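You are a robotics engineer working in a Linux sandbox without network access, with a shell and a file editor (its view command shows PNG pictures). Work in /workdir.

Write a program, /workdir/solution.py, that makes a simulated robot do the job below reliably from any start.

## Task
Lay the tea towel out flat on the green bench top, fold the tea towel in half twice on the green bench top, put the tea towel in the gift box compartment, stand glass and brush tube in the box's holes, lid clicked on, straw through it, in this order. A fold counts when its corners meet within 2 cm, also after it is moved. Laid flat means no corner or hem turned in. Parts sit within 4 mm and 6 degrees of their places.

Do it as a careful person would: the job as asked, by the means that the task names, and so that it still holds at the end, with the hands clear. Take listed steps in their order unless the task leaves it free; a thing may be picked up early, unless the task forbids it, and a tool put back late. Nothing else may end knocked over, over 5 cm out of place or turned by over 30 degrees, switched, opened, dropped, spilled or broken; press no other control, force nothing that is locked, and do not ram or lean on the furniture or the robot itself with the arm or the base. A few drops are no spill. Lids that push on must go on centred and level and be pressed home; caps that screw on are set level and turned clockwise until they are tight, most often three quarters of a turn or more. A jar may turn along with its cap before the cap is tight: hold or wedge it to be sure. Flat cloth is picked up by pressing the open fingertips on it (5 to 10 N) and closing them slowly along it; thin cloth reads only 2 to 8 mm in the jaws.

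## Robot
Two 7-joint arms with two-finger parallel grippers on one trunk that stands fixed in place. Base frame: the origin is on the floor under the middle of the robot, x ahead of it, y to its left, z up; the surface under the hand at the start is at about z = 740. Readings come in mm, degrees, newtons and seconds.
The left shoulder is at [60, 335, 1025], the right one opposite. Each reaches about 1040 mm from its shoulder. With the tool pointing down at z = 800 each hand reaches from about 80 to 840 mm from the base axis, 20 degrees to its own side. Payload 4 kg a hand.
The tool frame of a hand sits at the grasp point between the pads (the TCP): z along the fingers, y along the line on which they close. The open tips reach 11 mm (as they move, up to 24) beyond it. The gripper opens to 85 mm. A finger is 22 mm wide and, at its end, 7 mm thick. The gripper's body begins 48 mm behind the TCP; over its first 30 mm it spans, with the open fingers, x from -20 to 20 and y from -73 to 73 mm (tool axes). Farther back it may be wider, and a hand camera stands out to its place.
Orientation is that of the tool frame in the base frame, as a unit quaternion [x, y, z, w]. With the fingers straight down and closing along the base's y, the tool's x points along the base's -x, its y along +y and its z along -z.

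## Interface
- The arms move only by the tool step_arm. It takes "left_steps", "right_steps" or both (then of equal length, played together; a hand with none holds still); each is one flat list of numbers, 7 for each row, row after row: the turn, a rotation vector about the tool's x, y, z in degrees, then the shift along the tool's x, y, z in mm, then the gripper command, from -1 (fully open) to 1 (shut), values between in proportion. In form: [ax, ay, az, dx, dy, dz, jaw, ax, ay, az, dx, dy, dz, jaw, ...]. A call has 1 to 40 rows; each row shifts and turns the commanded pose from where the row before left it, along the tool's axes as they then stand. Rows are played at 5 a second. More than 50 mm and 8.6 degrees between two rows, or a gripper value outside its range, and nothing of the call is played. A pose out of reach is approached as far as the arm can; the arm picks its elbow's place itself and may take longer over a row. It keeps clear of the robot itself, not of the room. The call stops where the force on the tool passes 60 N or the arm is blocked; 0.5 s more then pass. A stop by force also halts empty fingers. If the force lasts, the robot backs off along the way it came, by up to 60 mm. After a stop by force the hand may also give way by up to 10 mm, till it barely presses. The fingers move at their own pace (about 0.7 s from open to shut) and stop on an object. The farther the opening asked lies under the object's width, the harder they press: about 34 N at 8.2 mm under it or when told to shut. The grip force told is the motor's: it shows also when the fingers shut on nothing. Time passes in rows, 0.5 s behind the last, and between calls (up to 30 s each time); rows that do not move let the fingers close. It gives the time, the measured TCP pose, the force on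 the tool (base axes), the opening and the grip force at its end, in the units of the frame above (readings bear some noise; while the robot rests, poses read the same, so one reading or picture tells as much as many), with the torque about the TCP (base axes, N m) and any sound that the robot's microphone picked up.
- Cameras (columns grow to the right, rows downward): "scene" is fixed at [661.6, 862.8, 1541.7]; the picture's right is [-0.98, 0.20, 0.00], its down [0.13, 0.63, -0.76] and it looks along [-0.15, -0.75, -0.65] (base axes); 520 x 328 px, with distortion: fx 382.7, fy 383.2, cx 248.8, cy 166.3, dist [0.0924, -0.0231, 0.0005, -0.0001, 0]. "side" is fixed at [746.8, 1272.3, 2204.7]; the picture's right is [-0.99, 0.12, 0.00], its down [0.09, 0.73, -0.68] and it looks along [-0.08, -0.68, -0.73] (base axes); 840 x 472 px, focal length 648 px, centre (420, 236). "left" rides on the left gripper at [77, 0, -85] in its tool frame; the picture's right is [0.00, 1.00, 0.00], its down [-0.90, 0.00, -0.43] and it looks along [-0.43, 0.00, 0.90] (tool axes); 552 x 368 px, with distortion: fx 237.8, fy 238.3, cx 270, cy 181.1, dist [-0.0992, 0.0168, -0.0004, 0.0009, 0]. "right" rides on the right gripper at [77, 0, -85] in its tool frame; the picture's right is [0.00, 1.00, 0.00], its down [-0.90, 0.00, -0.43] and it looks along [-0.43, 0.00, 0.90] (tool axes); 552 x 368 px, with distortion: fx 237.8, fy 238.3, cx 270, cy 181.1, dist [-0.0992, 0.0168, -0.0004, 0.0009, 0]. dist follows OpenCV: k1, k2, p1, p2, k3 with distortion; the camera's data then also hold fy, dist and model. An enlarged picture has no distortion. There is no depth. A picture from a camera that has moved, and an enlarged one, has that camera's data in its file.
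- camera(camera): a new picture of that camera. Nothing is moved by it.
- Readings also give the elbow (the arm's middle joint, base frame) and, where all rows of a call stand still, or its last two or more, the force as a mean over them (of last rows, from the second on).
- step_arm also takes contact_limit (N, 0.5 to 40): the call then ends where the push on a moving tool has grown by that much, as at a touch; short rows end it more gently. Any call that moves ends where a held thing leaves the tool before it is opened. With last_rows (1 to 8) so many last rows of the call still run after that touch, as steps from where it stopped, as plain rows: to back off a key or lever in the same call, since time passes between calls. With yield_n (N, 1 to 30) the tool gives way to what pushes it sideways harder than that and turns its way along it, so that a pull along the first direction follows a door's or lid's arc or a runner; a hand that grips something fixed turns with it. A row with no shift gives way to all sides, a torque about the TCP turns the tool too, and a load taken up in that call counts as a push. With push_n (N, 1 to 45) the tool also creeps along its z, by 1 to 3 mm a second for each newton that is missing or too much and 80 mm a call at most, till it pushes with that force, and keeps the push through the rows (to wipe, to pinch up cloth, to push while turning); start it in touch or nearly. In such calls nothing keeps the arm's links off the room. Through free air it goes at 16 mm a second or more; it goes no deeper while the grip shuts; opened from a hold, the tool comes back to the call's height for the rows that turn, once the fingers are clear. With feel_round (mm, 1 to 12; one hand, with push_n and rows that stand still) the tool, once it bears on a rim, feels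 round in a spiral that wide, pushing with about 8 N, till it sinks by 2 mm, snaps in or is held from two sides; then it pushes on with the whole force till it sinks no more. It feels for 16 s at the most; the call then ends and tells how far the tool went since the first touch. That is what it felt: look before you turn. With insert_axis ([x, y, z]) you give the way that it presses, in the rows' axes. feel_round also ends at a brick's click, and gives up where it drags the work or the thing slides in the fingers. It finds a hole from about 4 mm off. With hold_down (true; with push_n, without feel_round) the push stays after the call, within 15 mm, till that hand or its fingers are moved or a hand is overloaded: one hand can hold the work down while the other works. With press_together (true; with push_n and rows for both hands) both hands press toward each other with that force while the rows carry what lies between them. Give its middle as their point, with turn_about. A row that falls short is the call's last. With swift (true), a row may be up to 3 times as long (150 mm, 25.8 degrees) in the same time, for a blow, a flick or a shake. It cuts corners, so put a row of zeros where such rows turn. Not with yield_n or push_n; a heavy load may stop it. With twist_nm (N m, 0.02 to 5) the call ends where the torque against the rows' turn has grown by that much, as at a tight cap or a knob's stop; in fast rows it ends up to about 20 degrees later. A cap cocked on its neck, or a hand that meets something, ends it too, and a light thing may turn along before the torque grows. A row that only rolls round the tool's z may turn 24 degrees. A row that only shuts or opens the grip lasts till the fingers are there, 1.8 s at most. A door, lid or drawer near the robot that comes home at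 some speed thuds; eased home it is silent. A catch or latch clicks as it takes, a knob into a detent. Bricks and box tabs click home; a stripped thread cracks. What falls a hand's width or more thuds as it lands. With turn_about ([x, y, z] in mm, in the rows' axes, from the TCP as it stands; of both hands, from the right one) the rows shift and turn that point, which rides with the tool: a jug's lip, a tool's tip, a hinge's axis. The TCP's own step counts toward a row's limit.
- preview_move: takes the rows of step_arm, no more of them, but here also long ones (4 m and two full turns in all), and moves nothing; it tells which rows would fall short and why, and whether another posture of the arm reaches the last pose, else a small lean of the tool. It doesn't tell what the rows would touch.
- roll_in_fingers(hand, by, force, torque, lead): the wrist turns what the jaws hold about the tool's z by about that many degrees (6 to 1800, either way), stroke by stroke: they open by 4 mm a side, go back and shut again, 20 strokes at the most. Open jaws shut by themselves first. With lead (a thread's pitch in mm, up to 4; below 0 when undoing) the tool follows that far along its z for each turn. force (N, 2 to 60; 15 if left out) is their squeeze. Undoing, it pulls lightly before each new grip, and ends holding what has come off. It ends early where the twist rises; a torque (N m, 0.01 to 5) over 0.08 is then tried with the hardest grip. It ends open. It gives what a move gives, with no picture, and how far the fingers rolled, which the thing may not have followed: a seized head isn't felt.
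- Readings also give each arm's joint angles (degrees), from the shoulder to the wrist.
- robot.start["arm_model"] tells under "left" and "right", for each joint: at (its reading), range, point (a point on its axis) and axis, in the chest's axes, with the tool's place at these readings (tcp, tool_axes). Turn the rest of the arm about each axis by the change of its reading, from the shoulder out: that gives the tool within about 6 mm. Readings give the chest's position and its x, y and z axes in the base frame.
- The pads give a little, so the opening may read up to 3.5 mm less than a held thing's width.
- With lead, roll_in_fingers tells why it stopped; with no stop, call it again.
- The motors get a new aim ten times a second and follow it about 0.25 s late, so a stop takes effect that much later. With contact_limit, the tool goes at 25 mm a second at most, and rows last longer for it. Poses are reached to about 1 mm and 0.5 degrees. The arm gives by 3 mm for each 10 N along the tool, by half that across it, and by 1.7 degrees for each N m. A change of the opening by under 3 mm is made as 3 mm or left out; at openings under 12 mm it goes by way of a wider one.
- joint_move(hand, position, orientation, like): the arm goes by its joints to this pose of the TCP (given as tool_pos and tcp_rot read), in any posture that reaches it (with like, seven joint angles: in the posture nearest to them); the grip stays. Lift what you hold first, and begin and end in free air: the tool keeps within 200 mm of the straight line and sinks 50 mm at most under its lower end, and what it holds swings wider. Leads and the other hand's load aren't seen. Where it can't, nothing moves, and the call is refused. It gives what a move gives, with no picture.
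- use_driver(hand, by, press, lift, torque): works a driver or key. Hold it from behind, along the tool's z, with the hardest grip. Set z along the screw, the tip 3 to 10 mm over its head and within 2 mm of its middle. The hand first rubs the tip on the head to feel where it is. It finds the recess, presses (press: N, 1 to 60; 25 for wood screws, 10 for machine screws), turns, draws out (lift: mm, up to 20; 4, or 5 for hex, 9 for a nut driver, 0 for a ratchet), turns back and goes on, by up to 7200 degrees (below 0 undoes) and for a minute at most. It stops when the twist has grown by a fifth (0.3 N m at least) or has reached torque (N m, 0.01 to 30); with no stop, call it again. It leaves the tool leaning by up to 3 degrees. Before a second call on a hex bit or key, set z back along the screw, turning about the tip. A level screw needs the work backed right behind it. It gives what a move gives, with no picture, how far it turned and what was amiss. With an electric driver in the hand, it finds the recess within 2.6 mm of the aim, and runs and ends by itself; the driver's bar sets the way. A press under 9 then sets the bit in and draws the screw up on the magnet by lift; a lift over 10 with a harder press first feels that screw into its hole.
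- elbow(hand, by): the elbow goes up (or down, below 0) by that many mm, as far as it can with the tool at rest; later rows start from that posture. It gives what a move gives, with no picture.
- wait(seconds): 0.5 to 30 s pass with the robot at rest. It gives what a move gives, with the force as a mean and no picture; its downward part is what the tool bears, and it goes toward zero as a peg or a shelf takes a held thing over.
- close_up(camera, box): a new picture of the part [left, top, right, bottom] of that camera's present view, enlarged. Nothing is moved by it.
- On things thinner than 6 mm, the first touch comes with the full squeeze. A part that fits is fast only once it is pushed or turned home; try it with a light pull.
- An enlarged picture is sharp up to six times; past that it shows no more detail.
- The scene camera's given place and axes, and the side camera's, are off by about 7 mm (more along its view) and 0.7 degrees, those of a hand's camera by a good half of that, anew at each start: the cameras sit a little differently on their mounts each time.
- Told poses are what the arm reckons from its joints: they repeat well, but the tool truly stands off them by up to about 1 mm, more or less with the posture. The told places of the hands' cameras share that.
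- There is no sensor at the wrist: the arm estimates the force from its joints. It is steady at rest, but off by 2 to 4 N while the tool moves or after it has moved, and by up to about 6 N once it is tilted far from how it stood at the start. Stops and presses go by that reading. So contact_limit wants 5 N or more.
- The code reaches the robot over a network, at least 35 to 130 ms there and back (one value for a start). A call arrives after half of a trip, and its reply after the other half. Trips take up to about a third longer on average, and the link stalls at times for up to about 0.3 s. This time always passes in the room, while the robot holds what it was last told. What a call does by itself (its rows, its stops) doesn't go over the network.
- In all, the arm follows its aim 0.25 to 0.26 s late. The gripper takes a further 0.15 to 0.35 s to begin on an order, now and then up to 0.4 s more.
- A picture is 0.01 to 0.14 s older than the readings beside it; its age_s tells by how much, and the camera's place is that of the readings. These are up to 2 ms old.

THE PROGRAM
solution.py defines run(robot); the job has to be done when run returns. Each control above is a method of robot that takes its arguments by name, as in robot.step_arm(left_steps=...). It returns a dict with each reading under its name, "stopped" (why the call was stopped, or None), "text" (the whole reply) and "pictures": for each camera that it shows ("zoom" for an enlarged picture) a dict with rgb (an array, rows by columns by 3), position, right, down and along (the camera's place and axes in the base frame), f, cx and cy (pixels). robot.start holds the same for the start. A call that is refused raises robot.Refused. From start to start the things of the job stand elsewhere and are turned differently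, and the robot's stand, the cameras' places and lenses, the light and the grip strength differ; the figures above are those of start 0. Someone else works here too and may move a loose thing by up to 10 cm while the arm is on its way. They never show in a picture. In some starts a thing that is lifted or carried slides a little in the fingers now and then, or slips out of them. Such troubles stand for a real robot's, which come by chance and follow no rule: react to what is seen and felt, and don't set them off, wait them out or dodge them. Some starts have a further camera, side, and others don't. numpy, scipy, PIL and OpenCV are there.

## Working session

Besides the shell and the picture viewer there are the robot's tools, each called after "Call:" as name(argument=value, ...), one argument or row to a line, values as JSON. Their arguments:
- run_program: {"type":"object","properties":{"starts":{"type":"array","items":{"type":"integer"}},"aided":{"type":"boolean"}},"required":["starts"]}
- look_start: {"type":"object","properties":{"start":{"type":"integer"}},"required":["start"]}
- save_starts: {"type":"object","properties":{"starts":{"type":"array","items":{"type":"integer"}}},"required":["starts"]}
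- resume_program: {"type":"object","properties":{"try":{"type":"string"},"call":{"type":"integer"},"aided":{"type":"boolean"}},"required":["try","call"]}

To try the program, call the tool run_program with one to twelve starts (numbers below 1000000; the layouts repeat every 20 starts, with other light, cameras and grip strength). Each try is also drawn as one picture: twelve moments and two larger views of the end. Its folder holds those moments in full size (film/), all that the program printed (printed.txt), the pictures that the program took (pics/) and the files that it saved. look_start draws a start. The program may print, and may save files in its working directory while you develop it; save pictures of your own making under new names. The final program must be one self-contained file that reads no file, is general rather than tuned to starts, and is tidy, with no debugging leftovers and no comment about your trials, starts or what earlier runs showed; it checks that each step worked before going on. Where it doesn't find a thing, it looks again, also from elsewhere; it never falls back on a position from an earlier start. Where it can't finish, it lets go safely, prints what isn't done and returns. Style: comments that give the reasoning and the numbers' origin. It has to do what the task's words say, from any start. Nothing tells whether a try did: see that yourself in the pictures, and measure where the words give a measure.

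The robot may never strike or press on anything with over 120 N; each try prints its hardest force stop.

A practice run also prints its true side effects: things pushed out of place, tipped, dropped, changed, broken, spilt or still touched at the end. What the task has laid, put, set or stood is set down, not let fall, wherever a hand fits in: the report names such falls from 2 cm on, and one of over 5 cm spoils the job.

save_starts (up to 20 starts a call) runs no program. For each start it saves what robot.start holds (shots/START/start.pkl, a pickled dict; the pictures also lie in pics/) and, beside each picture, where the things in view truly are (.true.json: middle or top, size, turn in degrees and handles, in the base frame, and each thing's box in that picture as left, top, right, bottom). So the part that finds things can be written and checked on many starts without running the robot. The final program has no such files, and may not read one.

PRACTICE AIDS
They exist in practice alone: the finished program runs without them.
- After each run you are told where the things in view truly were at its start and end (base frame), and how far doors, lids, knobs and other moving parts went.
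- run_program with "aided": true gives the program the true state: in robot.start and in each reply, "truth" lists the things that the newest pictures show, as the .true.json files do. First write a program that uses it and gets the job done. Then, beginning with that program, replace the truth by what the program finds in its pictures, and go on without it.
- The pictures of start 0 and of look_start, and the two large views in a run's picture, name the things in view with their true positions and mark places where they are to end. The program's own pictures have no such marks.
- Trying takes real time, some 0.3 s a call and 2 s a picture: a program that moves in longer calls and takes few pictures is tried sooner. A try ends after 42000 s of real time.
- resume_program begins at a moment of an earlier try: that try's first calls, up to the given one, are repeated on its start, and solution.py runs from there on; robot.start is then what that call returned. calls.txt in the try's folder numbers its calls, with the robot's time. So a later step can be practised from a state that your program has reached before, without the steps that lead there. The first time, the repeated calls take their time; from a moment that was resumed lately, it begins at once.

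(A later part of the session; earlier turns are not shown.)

```bash
cd /workdir; cat f/g_cloth.py
```

```text
# ---------------------------------------------------------------- handling cloth

X, Y = np.array([1., 0.]), np.array([0., 1.])


def tip_aim(hand, xy, height, yaw, opening=0., lean=(0., 0.), way=None, reach=WRIST_REACH):
    """The aim that puts the fingertips' lowest edge at xy, height over the bench. The hand leans further
    along way if the reach asks for it."""
    lean = lean_to_reach(hand, np.array([*xy, BENCH + 24 + height]), lean, way, reach)
    tip = np.array([*xy, BENCH + height + 9 * np.sin(np.radians(length(lean)))])
    return np.array([*(tip - tip_length(opening) * finger_axis(lean)), yaw, *lean, opening])


def level_way(hand, xy, yaw):
    """The way in which a hand can lean for reach while both its fingertips stay level."""
    return toward(yaw) * np.sign(toward(yaw) @ (xy - SHOULDER[hand][:2]))


def with_jaw(aim, opening):
    """The gripper lags a row behind the arm, so it is often told the next row's opening."""
    return np.r_[aim[:6], opening]


def between(keys, parts):
    keys = np.array(keys, float)
    return [a + (b - a) * (i + 1) / parts for a, b in zip(keys, keys[1:]) for i in range(parts)]


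def hover(arms, aims):
    """Brings hands to these aims from above; if they come from afar, then over the height of the straw."""
    paths = {}
    for hand, aim in aims.items():
        arms.unwind(hand)
        now = arms.aim[hand]
        clear = 950 if length(aim[:2] - now[:2]) > 200 and min(aim[1], now[1]) < 280 else 810
        paths[hand] = [raised(hand, now, clear), raised(hand, aim, clear), aim]
    arms.move(keep=True, **paths)


def holds(arms, hand):
    """Two layers read 2 to 3 mm in the jaws and four about 5; empty jaws read under 0.7."""
    return arms.aim[hand][6] == 0 and 0.9 < arms.opening(hand) < 25


# The middle between the fingertips goes from start to end while they shut from the opening; level
# is the height of what the cloth lies on.
Pinch = namedtuple('Pinch', 'start end yaw opening level', defaults=[0])
PRESS = 2.4  # mm under the bench's top, which gives 5 to 10 N


def tip_pinch(tip, way, yaw, more):
    """Takes a corner that points along way from both its sides."""
    at = tip - (24 + 5 * more) * way
    return Pinch(at, at, yaw, 58 + 8 * more)


def hem_pinch(corner, along, inward, usual_yaw, more):
    """Takes a hem beside its corner. The outer finger starts on the bench and pushes the hem up against
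    the inner one, which stays where it is."""
    opening = 52 + 8 * more
    start = corner + 23 * along + (opening / 2 - 6) * inward
    return Pinch(start, start + (opening / 2 - 4) * inward, nearest(heading(along), usual_yaw, 180), opening)


def pinch_aim(hand, spot, opening, height):
    travel, tilt = spot.end - spot.start, np.zeros(2)
    if length(travel):  # the outer finger has to be the lower one; the tilt also adds some reach
        tilt = lean_to_reach(hand, np.array([*spot.end, BENCH + 24]), 2 * unit(travel), travel, 724)
        outward = unit(travel) @ unit(spot.end - SHOULDER[hand][:2]) > 0.7
        tilt = unit(tilt) * min(length(tilt), 7 if outward else 2)
    at = spot.start + travel * min(1, (spot.opening - opening) / (spot.opening - 4))
    height += spot.level + 0.6 * np.radians(length(tilt)) * max(0, opening / 2 - 9)
    return tip_aim(hand, at, height, spot.yaw, opening, tilt, level_way(hand, spot.start, spot.yaw), 724)


def pinch(arms, spots):
    """Presses the open fingertips on the cloth, shuts them along it and lifts a little. Gives the hands that missed."""
    at = lambda height: {hand: pinch_aim(hand, spot, spot.opening, height) for hand, spot in spots.items()}
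    hover(arms, at(55))
    arms.move(speed=30, keep=True, **at(9))
    arms.move(speed=6, keep=True, **at(-PRESS))
    f0 = {h: arms.force(h)[2] for h in spots}  #DBG
    count, paths = int(np.ceil((max(spot.opening for spot in spots.values()) - 14) / 11.5)), {}
    for hand, spot in spots.items():
        openings = [*np.linspace(spot.opening, 14, count + 1), 0, 0]
        path = [with_jaw(pinch_aim(hand, spot, a, -PRESS), b) for a, b in zip(openings, openings[1:])]
        # Rows that stand still would wait for the fingers, so each one shifts a little.
        if length(spot.end - spot.start):
            path[0][:2] += 2 * unit(spot.end - spot.start)
        else:
            for i in range(count + 1):
                path[i][:2] += (2 if i == 0 else (-1) ** i) * toward(spot.yaw)
        paths[hand] = path + [pinch_aim(hand, spot, 0, height) for height in (2 - PRESS, 3, 13, 25)]
    arms.move(**paths)
    for h in spots: log('  PINCH', h, 'OK' if holds(arms, h) else 'MISS', spots[h].start, 'yaw', round(spots[h].yaw), 'W', spots[h].opening, 'lean', arms.aim[h][4:6], 'F', f0[h], 'w', arms.opening(h))  #DBG
    return [hand for hand in spots if not holds(arms, hand)]


def take(arms, spots_for):
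    """Pinches at spots_for(0); a hand that misses tries again, with a wider and deeper pinch."""
    todo = list(spots_for(0))
    for more in range(3):
        todo = pinch(arms, {hand: spots_for(more)[hand] for hand in todo})
        if not todo:
            return
    raise Failed('the towel could not be pinched')


def set_down(arms, hand):
    """Lowers the cloth that a hand holds to the bench, opens and rises."""
    xy, aim = arms.tip(hand)[:2], arms.aim[hand]
    slant = abs(arms.rotation(hand).apply([0, 1, 0])[2]) * 17
    at = lambda height, opening: tip_aim(hand, xy, height, aim[3], opening, aim[4:6])
    arms.move(**{hand: [at(15, 0), at(10, 0), with_jaw(at(10, 0), 34), at(11 + slant, 34), at(21 + slant, 34), at(85, 34)]})


class Line:
    """Both hands as they hold one line of the towel. A pose is x and y of the line's middle, the fingertips'
    height, the heading from the right hand to the left one, their distance, and the angle by which
    the fingers point away from the robot."""

    def __init__(self, arms):
        right, left = arms.tip('right'), arms.tip('left')
        middle, across = (right + left) / 2, (left - right)[:2]
        self.arms, self.span = arms, length(across)
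        self.pose = np.array([*middle[:2], middle[2] - BENCH, heading(across), self.span, 0])
        self.yaw = {hand: arms.aim[hand][3] - heading(across) for hand in HANDS}

    def _aim(self, hand, pose, opening=0.):
        xy = pose[:2] + (1 if hand == 'left' else -1) * pose[4] / 2 * toward(pose[3])
        lean = -pose[5] * left_of(toward(pose[3]))
        if hand == 'right':  # close to the trunk its wrist has to keep off the left shoulder
            lean = lean + unit(xy - SHOULDER[hand][:2]) * np.clip((300 - xy[0]) / 4, 0, 25) * np.clip(pose[2] / 120, 0, 1)
        return tip_aim(hand, xy, pose[2], pose[3] + self.yaw[hand], opening, lean, reach=705)

    def go(self, poses, speed, rest=0):
        paths = {hand: [] for hand in HANDS}
        for pose in poses:
            step = np.nan_to_num(pose - self.pose)
            way = length(step[:3]) + abs(np.radians(step[3])) * self.pose[4] / 2 + abs(step[4]) / 2
            count = int(np.ceil(max(1, way / speed, abs(step[3]) / 7, abs(step[5]) / 7)))
            for hand in HANDS:
                paths[hand] += [self._aim(hand, self.pose + step * (i + 1) / count) for i in range(count)]
            self.pose = self.pose + step
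        self.arms.move(speed=49, rest=rest, **paths)
        if not all(holds(self.arms, hand) for hand in HANDS):
            raise Failed('the towel slipped out of the fingers')

    def let_go(self, rows):
        """Each row gives the shift along x, the rise, the opening that the fingers have by then and the one
        they are told."""
        self.arms.move(**{hand: [with_jaw(self._aim(hand, self.pose + [ahead, 0, rise, 0, 0, 0], opening), told)
                                 for ahead, rise, opening, told in rows] for hand in HANDS})


def slide(arms, paths, height):
    """Presses the open fingertips on the cloth and slides it along the bench. A path is a start and an end,
    each x, y and yaw. All layers under the fingertips move as one."""
    at = lambda hand, p, z: tip_aim(hand, p[:2], z, p[2], 85, way=level_way(hand, np.array(p[:2]), p[2]), reach=705)
    hover(arms, {hand: at(hand, path[0], 60) for hand, path in paths.items()})
    arms.move(speed=30, keep=True, **{hand: at(hand, path[0], 16) for hand, path in paths.items()})
    arms.move(speed=6, keep=True, **{hand: at(hand, path[0], height) for hand, path in paths.items()})
    f0 = [arms.force(h)[2] for h in paths]  #DBG
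    steps = [np.subtract(end, start) for start, end in paths.values()]
    count = int(np.ceil(max(max(1, length(step[:2]) / 14, abs(step[2]) / 5) for step in steps)))
    arms.move(keep=True, rest=1, **{hand: [at(hand, p, height) for p in between(path, count)] for hand, path in paths.items()})
    log('  slide', [np.round(p).tolist() for p in paths.values()], 'F', f0, [arms.force(h).tolist() for h in paths])  #DBG
    arms.move(speed=[8, 40], **{hand: [at(hand, path[1], 14), at(hand, path[1], 70)] for hand, path in paths.items()})


def iron(arms, corners):
    """Strokes each corner outward with the shut fingertips, just over the cloth; that unrolls a curled one."""
    paths = []
    for k, corner in enumerate(corners):
        out = unit(unit(corner - corners[k - 1]) + unit(corner - corners[k - 3]))
        reach = corner - SHOULDER['left'][:2]
        yaw = nearest(heading(out) + 90, 180 + heading(reach), 180)
        lean = -max(0, 285 - length(reach)) / 5 * unit(reach)  # the wrist cannot come closer to the shoulder
        paths += [tip_aim('left', corner + ahead * out, height, yaw, lean=lean)
                  for ahead, height in ((-58, 45), (-58, 10), (-48, 2.8), (12, 2.8), (20, 45))]
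    hover(arms, {'left': paths[0]})
    arms.move(left=paths, speed=[45, 25, 13, 16, 45] * len(corners))


def pad_aim(point, yaw, lean, opening):
    """For a leaned hand with one finger under the other: the aim that puts the lower pad's tip at a point."""
    across = orientation(yaw, *lean).apply([0, 1, 0])
    tcp = point - tip_length(opening) * finger_axis(lean) + opening / 2 * across * np.sign(across[2])
    return np.array([*tcp, yaw, *lean, opening])


def clamp(arms, at):
    """Takes cloth that stands out over the bench's edge by its faces, which unlike a pinch leaves its layers
    as they lie. The lower finger comes in well under the cloth, which may droop, rises to at, and the upper one shuts on it."""
    aim = lambda back, rise, opening=80., tilt=57: pad_aim(np.array([at[0] - back, at[1], BENCH + rise]), 270, tilt * X, opening)
    hover(arms, {'left': aim(60, 70, tilt=30)})
    arms.move(left=[aim(65, -5), aim(60, -42)], keep=True)
    arms.move(left=aim(0, -42), speed=14, keep=True)
    arms.move(left=[aim(0, -2, opening) for opening in np.linspace(80, 0, 8)] + [aim(0, rise, 0) for rise in (0, 2, 4)],
              speed=11, keep=True)
    log('  CLAMP', arms.opening('left'), arms.force('left'), [int(q) for q in arms.state['left_joint angles']])  #DBG
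    if not holds(arms, 'left'):
        raise Failed("the towel could not be taken at the bench's edge")


def lead(arms, aims, speed, rest=0, **other):
    """Moves the cloth that the left hand holds."""
    arms.move(left=aims, speed=speed, rest=rest, keep=True, **other)
    if not holds(arms, 'left'):
        raise Failed('the towel slipped out of the fingers')


def unclamp(arms):
    """Opens a little and draws the lower finger out from under the cloth."""
    aim, tip = arms.aim['left'].copy(), arms.tip('left')
    at = lambda back, rise, opening=24: pad_aim(tip + [*(-back * unit(aim[4:6])), rise], aim[3], aim[4:6], opening)
    arms.move(left=[with_jaw(at(0, 2, 0), 24), at(1, 2), at(3, 2), at(10, 3), at(26, 12)], speed=10, keep=True)
    xy, height = arms.tip('left')[:2], arms.tip('left')[2] - BENCH
    arms.move(left=[tip_aim('left', xy, height + up, aim[3], 24, share * aim[4:6]) for up, share in ((40, 0.8), (130, 0))], speed=35)
```

```bash
cd /workdir; cat f/g_steps.py
```

```text
# ---------------------------------------------------------------- the towel's steps
# The towel is worked on the free part of the bench, to the left of box and tray. The distances in
# the paths follow from its size: it hangs about 500 long from a corner, 270 from a long hem, 122
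# from its middle line and 190 from its second crease.

CLAMP_Y = 640  # here the robot's stand leaves room under the bench's edge
FLOOR = BENCH + 4  # of the box
SLANT = heading([LONG, SHORT])  # of the towel's diagonal against its long side


class TowelWork:

    def __init__(self, arms, eyes, box, tray):
        self.arms, self.eyes = arms, eyes
        for place in ((300, 660), (260, 620), (350, 700)):
            arms.move(left=view_aim(place, 1080, 180, 12))
            CFG['tag'] = 'edge'  #DBG
            self.edge = bench_edge(eyes.ahead())
            if self.edge:
                break
        else:
            raise Failed("the bench's edge was not found")
        self.keep_clear_of(box, tray)
        log('edge', self.edge, 'y0', self.y0)  #DBG

    def time_left(self):
        return self.arms.state['time_s'] < CFG['budget']

    def keep_clear_of(self, box, tray):
        self.box = box
        self.y0 = max(190, np.vstack([box.corners, tray.corners])[:, 1].max() + 55)  # room for a hand beside them
        self.aside = np.array([self.edge + 150, self.y0 - 280, 1030, -135, 0, 0, 85])  # for the right hand

    def picture(self, centre, height, yaw=180, hand='left', **other):
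        """A picture from height over centre. Leaned by 12 degrees, the clear part of the view spans 0.46 times
        the height ahead and back and 0.8 times it to each side. For reach, the hand looks on from further back."""
        for tilt in range(12, 40, 3):
            aim = view_aim(centre + height * np.tan(np.radians(tilt - 12)) * toward(yaw), BENCH + height, yaw, tilt)
            if length(aim[:3] - WRIST_BACK * finger_axis(aim[4:6]) - SHOULDER[hand]) < WRIST_REACH - 15:
                break
        hover(self.arms, {hand: aim, **other})
        return self.eyes.ahead(hand)

    def look(self, centre, height, z=CLOTH_TOP, overhang=0, **view):
        CFG['tag'] = tag = view.pop('tag')  #DBG
        towel = Towel(self.picture(centre, height, **view), centre, self.edge - overhang, self.box, z)
        t = self.eyes.fresh.get('tea towel'); c = towel.true = t and np.array(t['own_corners'])  #DBG
        log(f'LOOK {NSHOT[0]}', tag, 't', self.arms.state['time_s'], 'real', round(time.time() - T0), towel.seen and ['whole' * towel.whole, round(float(towel.area) / LONG / SHORT, 2), towel.centre.round().tolist(), round(heading(towel.axis)), round(towel.long), round(towel.wide)])  #DBG
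        if t: log('     true', c.astype(int).tolist(), 'open', str(t['lies_open']), 'top', t['top_z'], 'sides', [int(length(c[i] - c[(i + 1) % 4])) for i in range(4)], 'diag', int(length(c[0] - c[2])), int(length(c[1] - c[3])))  #DBG
        return towel

    def find(self, near, height=430, **options):
        """The whole towel, seen from about above its middle; looks from higher up and elsewhere if need be."""
        elsewhere = [(near, 540), ((self.edge + 200, 550), 540), ((self.edge + 450, 550), 500), ((self.edge + 300, 100), 540)]
        for place, high in [(near, height)] + elsewhere:
            towel = self.look(place, high, right=self.aside, **options)
            if towel.seen and not towel.whole:
                towel = self.look(towel.centre, high, **options)
            if towel.seen and towel.whole:
                return towel
        raise Failed('the towel was not found')

    # ------------------------------------------------------------ laying it flat

    def in_reach(self, points):
        """Where the left hand can pinch with its fingers about upright."""
        distance = np.linalg.norm(points - SHOULDER['left'][:2], axis=1)
        return (distance > 260) & (distance < 715) & (points[:, 0] > self.edge + 15)

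    def draw_out(self):
        """Lifts the towel that the left hand holds till it hangs free, and drags it down on the bench, away from
        the right hand. Gives the way of the drag."""
        arms = self.arms
        start, end = np.array([self.edge + 130, self.y0 + 10]), np.array([min(self.edge + 490, 725), min(self.y0 + 560, 800)])
        along, here = unit(end - start), arms.tip('left')[:2]
        high = lambda xy: tip_aim('left', xy, 548, 180 + heading(along), lean=30 * unit(xy - SHOULDER['left'][:2]))
        past_the_tray = [high(here), high(np.array([here[0], self.y0 + 60]))] if here[1] < self.y0 else []
        lead(arms, [arms.lifted('left', BENCH + 150), *past_the_tray, high(start + 12 * along)], 45, rest=3)
        lead(arms, tip_aim('left', end, 28, 180 + heading(along)), 38)
        return along

    def loosen(self, xy, level):
        """Undoes folds: a pinch on top takes only the uppermost layer, and the others fall open under it."""
        take(self.arms, lambda more: {'left': Pinch(xy, xy, 180 + heading(xy - SHOULDER['left'][:2]), 52 + 8 * more, level)})
        self.draw_out()
        set_down(self.arms, 'left')

    def stretch(self, tip, way, enough):
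        """Draws the towel out by a corner that points along way. If it comes to lie longer than enough, its tail is
        the opposite corner, and the right hand takes that. Else the towel is set down. Gives its length."""
        arms = self.arms
        # The corner has to point to the camera's side, which leads in the drag; else the cloth wraps round the fingers.
        middle = 180 + heading(tip - SHOULDER['left'][:2])  # of the wrist's range
        yaw = np.clip(nearest(180 + heading(way), middle), middle - 155, middle + 155)
        take(arms, lambda more: {'left': tip_pinch(tip, way, yaw, more)})
        along = self.draw_out()
        held = arms.tip('left')[:2]
        towel = self.look(held - 450 * along, 330, yaw=heading(along) - 180, hand='right', tag='tail')
        tail = towel.farthest(-along) if towel.seen else held
        log('LONG', round(length(tail - held)), tail)  #DBG
        if length(tail - held) < enough:
            set_down(arms, 'left')
        else:
            # The right hand leans here and bears only on its fingertips' rear edges, so it takes hold further in.
            # Turned far from its arm's heading, it would have to lean its wrist against the left shoulder.
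            way, middle = unit(towel.pointing(tail) + unit(tail - held)), heading(tail - SHOULDER['right'][:2]) - 180
            yaw = np.clip(nearest(heading(way), middle, 180), middle - 25, middle + 25)
            take(arms, lambda more: {'right': tip_pinch(tail - 7 * way, way, yaw, more)})
        return length(tail - held)

    def open_up(self):
        """The hands hold a diagonal. Hung from it and dragged down, the towel shows its other corners as two peaks.
        The upper one shares a long hem with one end of the diagonal, and by that hem the towel is laid open.
        Gives the number of the corner that was held by its tip, which leaves it creased."""
        arms, line = self.arms, Line(self.arms)
        angle, span = 58, min(464, line.span + 12)  # at this heading either hem is in reach
        end = np.array([self.edge + 35, self.y0 + 25]) + span / 2 * toward(angle)
        line.go([[KEEP, KEEP, 110, KEEP, KEEP, 0], [*(end + 335 * toward(angle - 90)), 290, angle, span, 0]], 40, rest=2)
        line.go([[*end, 16, angle, span, 0]], 32)
        set_down(arms, 'left')
        towel = self.look((self.edge + 290, self.y0 + 220), 430, tag='diag')
        if not towel.seen:
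            raise Failed('the towel was not found')

        def peak(tip, way):
            ring = [point for point in towel.outline if 345 < length(point - tip) < 445]
            if not ring:
                raise Failed('no third corner was found')
            corner = max(ring, key=lambda point: point @ way)
            log('THIRD', corner, round(length(tip - corner)), towel.true is not None and (towel.true[:, :2] - corner)[np.argmin(np.linalg.norm(towel.true[:, :2] - corner, axis=1))])  #DBG
            return corner, unit(tip - corner)

        # The upper layer shows all its stripes and the lower one few, and the two slant opposite ways.
        left_on_top = towel.stripes_slant(angle) < 0.07
        log('SLANT', round(float(towel.stripes_slant(angle)), 2))  #DBG
        if left_on_top:
            corner, along = peak(arms.tip('right')[:2], toward(angle - 65))
            take(arms, lambda more: {'left': hem_pinch(corner, along, -left_of(along), 240, more)})
        else:
            tip = towel.farthest(toward(angle + 10))
            way = unit(towel.pointing(tip) + toward(angle))
            corner, along = peak(tip - 24 * way, toward(angle - 115))
            set_down(arms, 'right')
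            take(arms, lambda more: {'left': tip_pinch(tip, way, nearest(180 + heading(way), 240), more),
                                     'right': hem_pinch(corner, along, left_of(along), -90, more)})
        self.lay(Line(arms), LONG - 59)
        return 0 if left_on_top else 3

    def lay(self, line, span):
        """Lets the towel hang from a long hem and drags it away from the robot over the bench's edge, which
        turns the lower hem back."""
        at = lambda x, height: [self.edge + x, self.y0 + LONG / 2, height, 90, span, 0]
        line.go([[KEEP, KEEP, 130, KEEP, KEEP, 0], at(75, 317), at(-30, 307), at(-30, 217)], 38, rest=3)
        line.go([at(65, 202), at(320, 14)], 26)
        # The hands go on as they open, so that the pinched hem unrolls ahead.
        line.let_go([(2, 0, 0, 24), (12, 0, 24, 48), (24, 0, 48, 72), (36, 0, 72, 72),
                     (38, 0, 72, 72), (40, 0, 72, 72), (40, 20, 72, 72), (40, 65, 72, 72)])

    def lay_again(self, right, left):
        """Lays the towel anew by the far hem, which runs between these corners."""
        along = unit(left - right)
        take(self.arms, lambda more: {'right': hem_pinch(right, along, left_of(along), -90, more),
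                                      'left': hem_pinch(left, -along, left_of(along), 270, more)})
        line = Line(self.arms)
        self.lay(line, line.span - 1)

    def lay_flat(self):
        """Looks and takes the step that the towel's state asks for, until it lies flat. Gives its corners:
        right far, right near, left near, left far."""
        near, enough = (self.edge + 210, 450), 468  # its diagonal lies about 490 long from the fingers, a long hem 410
        ironed, lays, short_draws, creased = False, 0, 0, None
        while self.time_left():
            towel = self.find(near, tag='state')
            near, share = (self.edge + 200, self.y0 + LONG / 2), towel.area / (LONG * SHORT)
            corners, square_on = towel.corners(Y), abs(towel.axis[1]) > 0.85
            clean = [towel.corner_patch(corner) > 340 for corner in corners]  # a flat corner shows 400 to 570 square mm
            sides = np.linalg.norm(corners - np.roll(corners, -1, axis=0), axis=1)  # right, near, left, far
            skew = length(corners[0] - corners[2]) - length(corners[1] - corners[3])
            log('STATE', round(share, 2), 'patches', [int(towel.corner_patch(q)) for q in corners], 'sides', sides.astype(int).tolist(), 'skew', round(skew), 'ironed' * ironed, lays, short_draws, creased)  #DBG
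            if square_on and share > 0.96 and not ironed:
                iron(self.arms, towel.frame(Y))
                ironed = True
                continue
            if square_on and share > 0.97 and all(clean) and min(sides[[0, 2]]) > SHORT - 12 and abs(skew) < 20:
                return corners
            far_hem = sides[3] > LONG - 30 and all(clean[k] or k == creased for k in (0, 3))
            ironed, creased = False, None
            if square_on and share > 0.7 and far_hem and lays < 2:
                self.lay_again(corners[0], corners[3])
                lays += 1
            elif short_draws > 1 or 0.88 * towel.long * towel.wide < towel.area < 0.6 * LONG * SHORT:
                self.loosen(towel.centre, 2)
                near, short_draws = (self.edge + 350, 620), 0
            else:
                # Begun at the right far corner, an open towel comes to lie the other way round.
                turn_round = square_on and share > 0.9 and self.in_reach(corners[:1])[0]
                tip = corners[0] if turn_round else towel.tongue(self.in_reach)
                drawn = self.stretch(tip, towel.pointing(tip), enough)
                lays, short_draws = 0, (short_draws + 1) * (drawn < 435)
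                if drawn < enough:
                    near, enough = (self.edge + 350, 600), max(enough - 10, 440)
                else:
                    creased = self.open_up()
        raise Failed('the towel does not lie flat')

    # ------------------------------------------------------------ folding

    def fold_once(self, corners):
        """Lifts the towel by its middle line, so that its halves hang together, and drags them over the bench's
        edge, which keeps their corners from turning in."""
        right, left = corners[:2].mean(0), corners[2:].mean(0)
        along = unit(left - right)
        across = heading(corners[0] - corners[1] + corners[3] - corners[2])
        spots = {'right': (right + 22 * along, across - 90), 'left': (left - 22 * along, across + 270)}
        take(self.arms, lambda more: {hand: Pinch(at, at, yaw, 46) for hand, (at, yaw) in spots.items()})
        line = Line(self.arms)
        y = self.y0 + LONG / 2
        at = lambda x, height, tilt: [self.edge + x, y, height, 90, line.span - 2, -tilt]
        line.go([[KEEP, KEEP, 160, KEEP, line.span - 2, 0], at(20, 160, 0), at(-34, 155, 0)], 36, rest=3)
        line.go([at(-34, 75, 12), at(40, 55, 25), at(120, 35, 35), at(190, 20, 35), at(215, 12, 35)], 20)
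        line.let_go([(0, 0, 0, 26)] + [(0.57 * up, 0.82 * up, 26, 26) for up in (2, 6, 20, 45, 85)])  # along the fingers
        strip = self.find((self.edge + 160, y), 380, tag='fold1')
        k = strip.corners(Y); log('FOLD1', round(strip.long), round(strip.wide), [round(length(k[i] - k[i - 1])) for i in range(4)], 'patches', [int(strip.corner_patch(q)) for q in k[1:3]], strip.true is not None and sorted(np.round(a - b).tolist() for i, a in enumerate(strip.true) for b in strip.true[:i] if length(a - b) < 150))  #DBG
        # The round of the crease adds about 9 mm; a lower corner that stuck out by 12 mm more would show here.
        upper_corners = min(strip.corner_patch(corner) for corner in strip.corners(Y)[1:3])
        if strip.long > LONG + 22 or strip.wide > SHORT / 2 + 20 or upper_corners < 340:
            raise Failed('the first fold is askew')
        return strip

    def at_edge(self, x, z):
        """The folded towel where it lies before the place for taking it, about x ahead."""
        towel = self.look((x, CLAMP_Y), 400, z, overhang=50, yaw=250, right=self.aside, tag='end')
        return towel if towel.seen and towel.whole else self.find((x, CLAMP_Y), z=z, overhang=50, tag='end')

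    def strip_to_edge(self, strip):
        """Slides the strip round, its hems to the left, and on till 24 mm of it stand out over the bench's edge.
        Gives the left corner of that end."""
        yaw = nearest(heading(strip.axis), 90, 180) + 90
        slide(self.arms, {'left': [[*strip.centre, yaw], [self.edge + 290, CLAMP_Y - 20, 90]]}, 0.5)
        x, ends = self.edge + 290, [self.edge + 20, self.edge - 24]  # the first pull also straightens it
        for attempt in range(5):
            strip = self.at_edge(x, CLOTH_TOP)
            corners = strip.corners(X)[:2]
            axis = rectangle(strip.outline[strip.outline[:, 0] < corners[:, 0].min() + 230])[1]
            middle, along, end = corners.mean(0), toward(nearest(heading(axis), 0, 90)), ends[min(attempt, 1)]
            log('  end', corners.round().tolist(), 'along', heading(along))  #DBG
            # An end that droops seems to reach only just beyond the edge.
            if attempt > 1 and end - 8 < middle[0] < self.edge and abs(middle[1] - CLAMP_Y) < 30:
                return corners[1]
            slide(self.arms, {'left': [[*(middle + 55 * along), 180 + heading(along)], [end + 55, CLAMP_Y, 180]]}, 0.5)
            x = end + LONG / 2
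        raise Failed("the towel could not be slid to the bench's edge")

    def fold_again(self, strip):
        """A pinch would shift the layers. So one end of the strip is taken where it stands out over the
        bench's edge, and laid over on the other end."""
        arms, edge = self.arms, self.edge
        beside = 62  # from the hems to the fingers; nearer to them, the corners flop over
        at = np.array([edge - 6, self.strip_to_edge(strip)[1] - beside])
        clamp(arms, at)
        held = lambda xy, height, tilt: tip_aim('left', xy, height, 270, lean=tilt * X)
        arc = lambda keys: [held(at + ahead * X, height, tilt) for ahead, height, tilt in between(keys, 3)]
        # First back, which draws the other end within reach of a hand that points toward the robot.
        lead(arms, arc([(0, 8, 57), (-64, 60, 55), (-142, 100, 50), (-85, 170, 20), (-10, 165, 0), (95, 110, -12)]), 30, rest=2)
        CFG['tag'] = 'far'  #DBG
        rest = Towel(self.eyes.close(at + 215 * X, BENCH + 7, 125), at + 215 * X, at[0] + 175, z=BENCH + 7)
        if not rest.seen:
            raise Failed("the strip's other end was not found")
        corner = rest.farthest(X + Y)
        end = rest.outline[abs(rest.outline[:, 1] - corner[1] + 35) < 25, 0].max()
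        # The flap in the jaws lands 20 mm beyond them; it is laid 3 mm further, which it loses on the way into the box.
        goal = np.array([end - 17, corner[1] - beside - 2.5])
        log('  far', corner, end, 'goal', goal, np.array(self.eyes.fresh.get('tea towel', {}).get('own_corners', 0)).astype(int).tolist())  #DBG
        # The flap has to fall forward, so the hand leans as far as its wrist can follow while it draws out.
        wrist = lambda tilt: length([*(goal + 26 * X), BENCH + 20] - (WRIST_BACK + 24) * finger_axis(-tilt * X) - SHOULDER['left'])
        tilt = next((tilt for tilt in range(46, 25, -1) if wrist(tilt) < 712), 25)
        lead(arms, arc([(95, 110, -12), (150, 50, -tilt)]), 30)
        lead(arms, held(goal, 10, -tilt), 14)
        CFG['tag'] = 'f2over'; self.eyes.close(arms.tip('left')[:2], 750, 130); log('     over', tilt, arms.tip('left'), np.array(self.eyes.fresh.get('tea towel', {}).get('own_corners', 0)).astype(int).tolist(), [int(q) for q in arms.state['left_joint angles']])  #DBG
        unclamp(arms)
        stack = self.find(corner - [105, 70], 330, z=BENCH + 10, tag='fold2')
        self.report('FOLD2 %d %d patch %d' % (stack.long, stack.wide, stack.corner_patch(stack.corners(X)[2])), stack.true)  #DBG
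        CFG['tag'] = 'f2corner'; self.eyes.close(stack.corners(X)[2], 748, 70)  #DBG
        if stack.long > LONG / 2 + 14 or stack.wide > SHORT / 2 + 14 or stack.corner_patch(stack.corners(X)[2]) < 400:
            raise Failed('the second fold is askew')
        return stack

    def peek(self, tag):  #DBG
        CFG['tag'] = tag; self.eyes.close(self.arms.tip('left')[:2], self.arms.tip('left')[2], 110); t = self.eyes.fresh.get('tea towel')  #DBG
        self.report(tag.upper() + ' w %.1f' % self.arms.opening('left'), t and np.array(t['own_corners']))  #DBG

    def report(self, tag, c):  #DBG
        log(tag, c is not None and ['max', round(max(length(a - b) for a in c for b in c)), 'xy', round(max(length((a - b)[:2]) for a in c for b in c)), (c - [*c[:, :2].mean(0), 740]).round().astype(int).tolist()])  #DBG

    # ------------------------------------------------------------ into the box

    def corners_to_edge(self, stack):
        """Slides the stack round till its four corners stand out over the bench's edge by 34 mm, its diagonal
        square to that. Gives their place, and the stack's middle as it lies from there along and across the stack."""
        turn = 180 - SLANT - nearest(heading(stack.axis), 0, 180)
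        slide(self.arms, {'left': [[*stack.centre, 190 - turn / 2], [self.edge + 155, CLAMP_Y, 190 + turn / 2]]}, 1.5)
        for attempt in range(4):
            stack = self.at_edge(self.edge + (100 if attempt else 155), BENCH + 8)
            along = toward(nearest(heading(stack.axis), -SLANT, 180))
            corner = stack.corners(along)[0]
            self.report('STACK %s %d %d %d' % (corner.round(), heading(along), stack.long, stack.wide), stack.true)  #DBG
            if attempt and -42 < corner[0] - self.edge < -12 and abs(corner[1] - CLAMP_Y) < 30:
                return corner
            offset = 85 * along + 70 * left_of(along)
            goal = [self.edge - 34, CLAMP_Y] + turned(offset, -SLANT - heading(along))
            slide(self.arms, {'left': [[*(corner + offset), 180 + heading(along)], [*goal, 180 - SLANT]]}, 1.5)
        raise Failed("the towel could not be slid to the bench's edge")

    def put_in_box(self, stack):
        """Takes the stack by its four corners, which keeps them together, and drags it down into the compartment."""
        arms = self.arms
        at = np.array([self.edge - 6, self.corners_to_edge(stack)[1]])
        hangs = np.hypot(LONG, SHORT) / 2 - 28
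        clamp(arms, at)
        self.peek('clamped')  #DBG
        rise = [(0, 8, 57), (-4, 120, 35), (66, hangs + 90, 10)]
        lead(arms, [tip_aim('left', at + ahead * X, height, 270, lean=tilt * X) for ahead, height, tilt in between(rise, 3)], 40)
        self.keep_clear_of(*survey(arms, self.eyes, 'right'))
        arms.move(right=PARKED)
        # The stack can go in two ways round and either side up: the best has the fingers point away from the shoulder.
        middle, outward = self.box.compartment, heading(self.box.compartment - SHOULDER['left'][:2])
        along, side = min(((nearest(heading(self.box.axis) + sign * 90, outward), side) for sign in (1, -1) for side in (1, -1)),
                          key=lambda choice: abs(choice[0] + choice[1] * SLANT - outward))
        way, yaw = toward(along + side * SLANT), along + side * (SLANT + 90) + 180
        end = middle + 22 * toward(along) - (hangs - 28) / 2 * way  # off the middle, to leave the hand some room
        log('  carry', 'way', heading(way), 'side', side, 'yaw', yaw, 'end', end)  #DBG
        over = lambda ahead, height, tilt: tip_aim('left', end + ahead * way, height, yaw, lean=tilt * way)
        beside_box = tip_aim('left', np.array([end[0], self.y0 + 100]), hangs + 110, (270 + yaw) / 2)
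        lead(arms, [beside_box, over(100, hangs + 110, 10), over(hangs + 45, hangs + 85, 10), over(hangs + 45, hangs + 10, 10)], 40, rest=3)
        self.peek('hang')  #DBG
        keys = [(hangs + 45, hangs + 10, 10), (hangs - 20, hangs + 5, 10), (hangs * 0.55, hangs * 0.55, 22), (25, 38, 33), (0, 18, 33)]
        lead(arms, [over(*key) for key in between(keys, 3)], 22)
        self.peek('laid'); log('  laid', [int(q) for q in arms.state['left_joint angles']], arms.force('left'))  #DBG
        unclamp(arms)
        stripes = self.stripes_in_box()
        c = np.array(self.eyes.fresh['tea towel']['own_corners']) if 'tea towel' in self.eyes.fresh else None; self.report('BOX', c)  #DBG
        if c is not None: log('     in frame', [np.round(turned(k[:2] - c[:, :2].mean(0), -heading(way))).astype(int).tolist() for k in c], 'corner', np.round(turned(c[:, :2].mean(0) - middle, -along)), 'centre', np.round(turned(self.eyes.fresh['tea towel']['centre'][:2] - middle, -along)), 'top', self.eyes.fresh['tea towel']['top_z'], len(stripes) and np.round(rectangle(stripes)[2:]))  #DBG
        CFG['tag'] = 'boxcorner'; self.eyes.close(end - 20 * way, 752, 70)  #DBG
        if not len(stripes):
            raise Failed('the towel is not in the box')

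    def stripes_in_box(self):
        """The points in and close round the compartment that show the towel's red stripes, if there are any to speak of."""
        grid = square(self.box.compartment, 200, 1.)
        CFG['tag'] = 'box'  #DBG
        yaw = 180 + heading(self.box.compartment - SHOULDER['left'][:2])
        red = is_red(self.picture(self.box.compartment, 400, yaw).colour(grid, FLOOR + 8))
        offsets = grid - self.box.compartment
        red &= (abs(offsets @ self.box.axis) < 125) & (abs(offsets @ left_of(self.box.axis)) < 165)
        return grid[red & (red.sum() > 300)]

    # ------------------------------------------------------------ starting afresh

    def lay_down(self):
        """Lays the towel on the free bench if a hand still holds it, and brings both hands up."""
        arms = self.arms
        holder = next((hand for hand in HANDS if holds(arms, hand)), None)
        rests = {'left': [self.edge + 200, 780, 1050, 180, 0, 0, 85], 'right': PARKED}
        for hand in HANDS:
            if hand != holder:
                arms.move(may_stop=True, **{hand: arms.shifted(hand, opening=max(34, arms.aim[hand][6]))})
                arms.home(hand)
                arms.move(**{hand: rests[hand]})
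        if holder:
            at = lambda x, y, height: tip_aim(holder, np.array([self.edge + x, self.y0 + y]), height, 225 if holder == 'left' else -135)
            arms.move(may_stop=True, speed=38, **{holder: [arms.lifted(holder, arms.aim[holder][2] + 80), at(170, 110, 480), at(300, 210, 30)]})
            set_down(arms, holder)
            arms.home(holder)

    def take_out_of_box(self):
        self.keep_clear_of(*survey(self.arms, self.eyes))
        stripes = self.stripes_in_box()
        if len(stripes):
            offset = turned(rectangle(stripes)[0] - self.box.compartment, -heading(self.box.axis))
            self.loosen(self.box.compartment + turned(offset.clip([-40, -65], [40, 65]), heading(self.box.axis)), 7)


def pack_towel(arms, eyes, box, tray):
    """Whatever step fails, the towel is put down and begun anew."""
    work, trouble = TowelWork(arms, eyes, box, tray), None
    while work.time_left():
        try:
            if trouble:
                work.take_out_of_box()
            return work.put_in_box(work.fold_again(work.fold_once(work.lay_flat())))
        except Failed as error:
            log('FAILED', error, [l.strip().split(', in ')[1] for l in traceback.format_exc().split('\n') if ', in ' in l][1:])  #DBG
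            trouble = error
            work.lay_down()
    raise trouble
```

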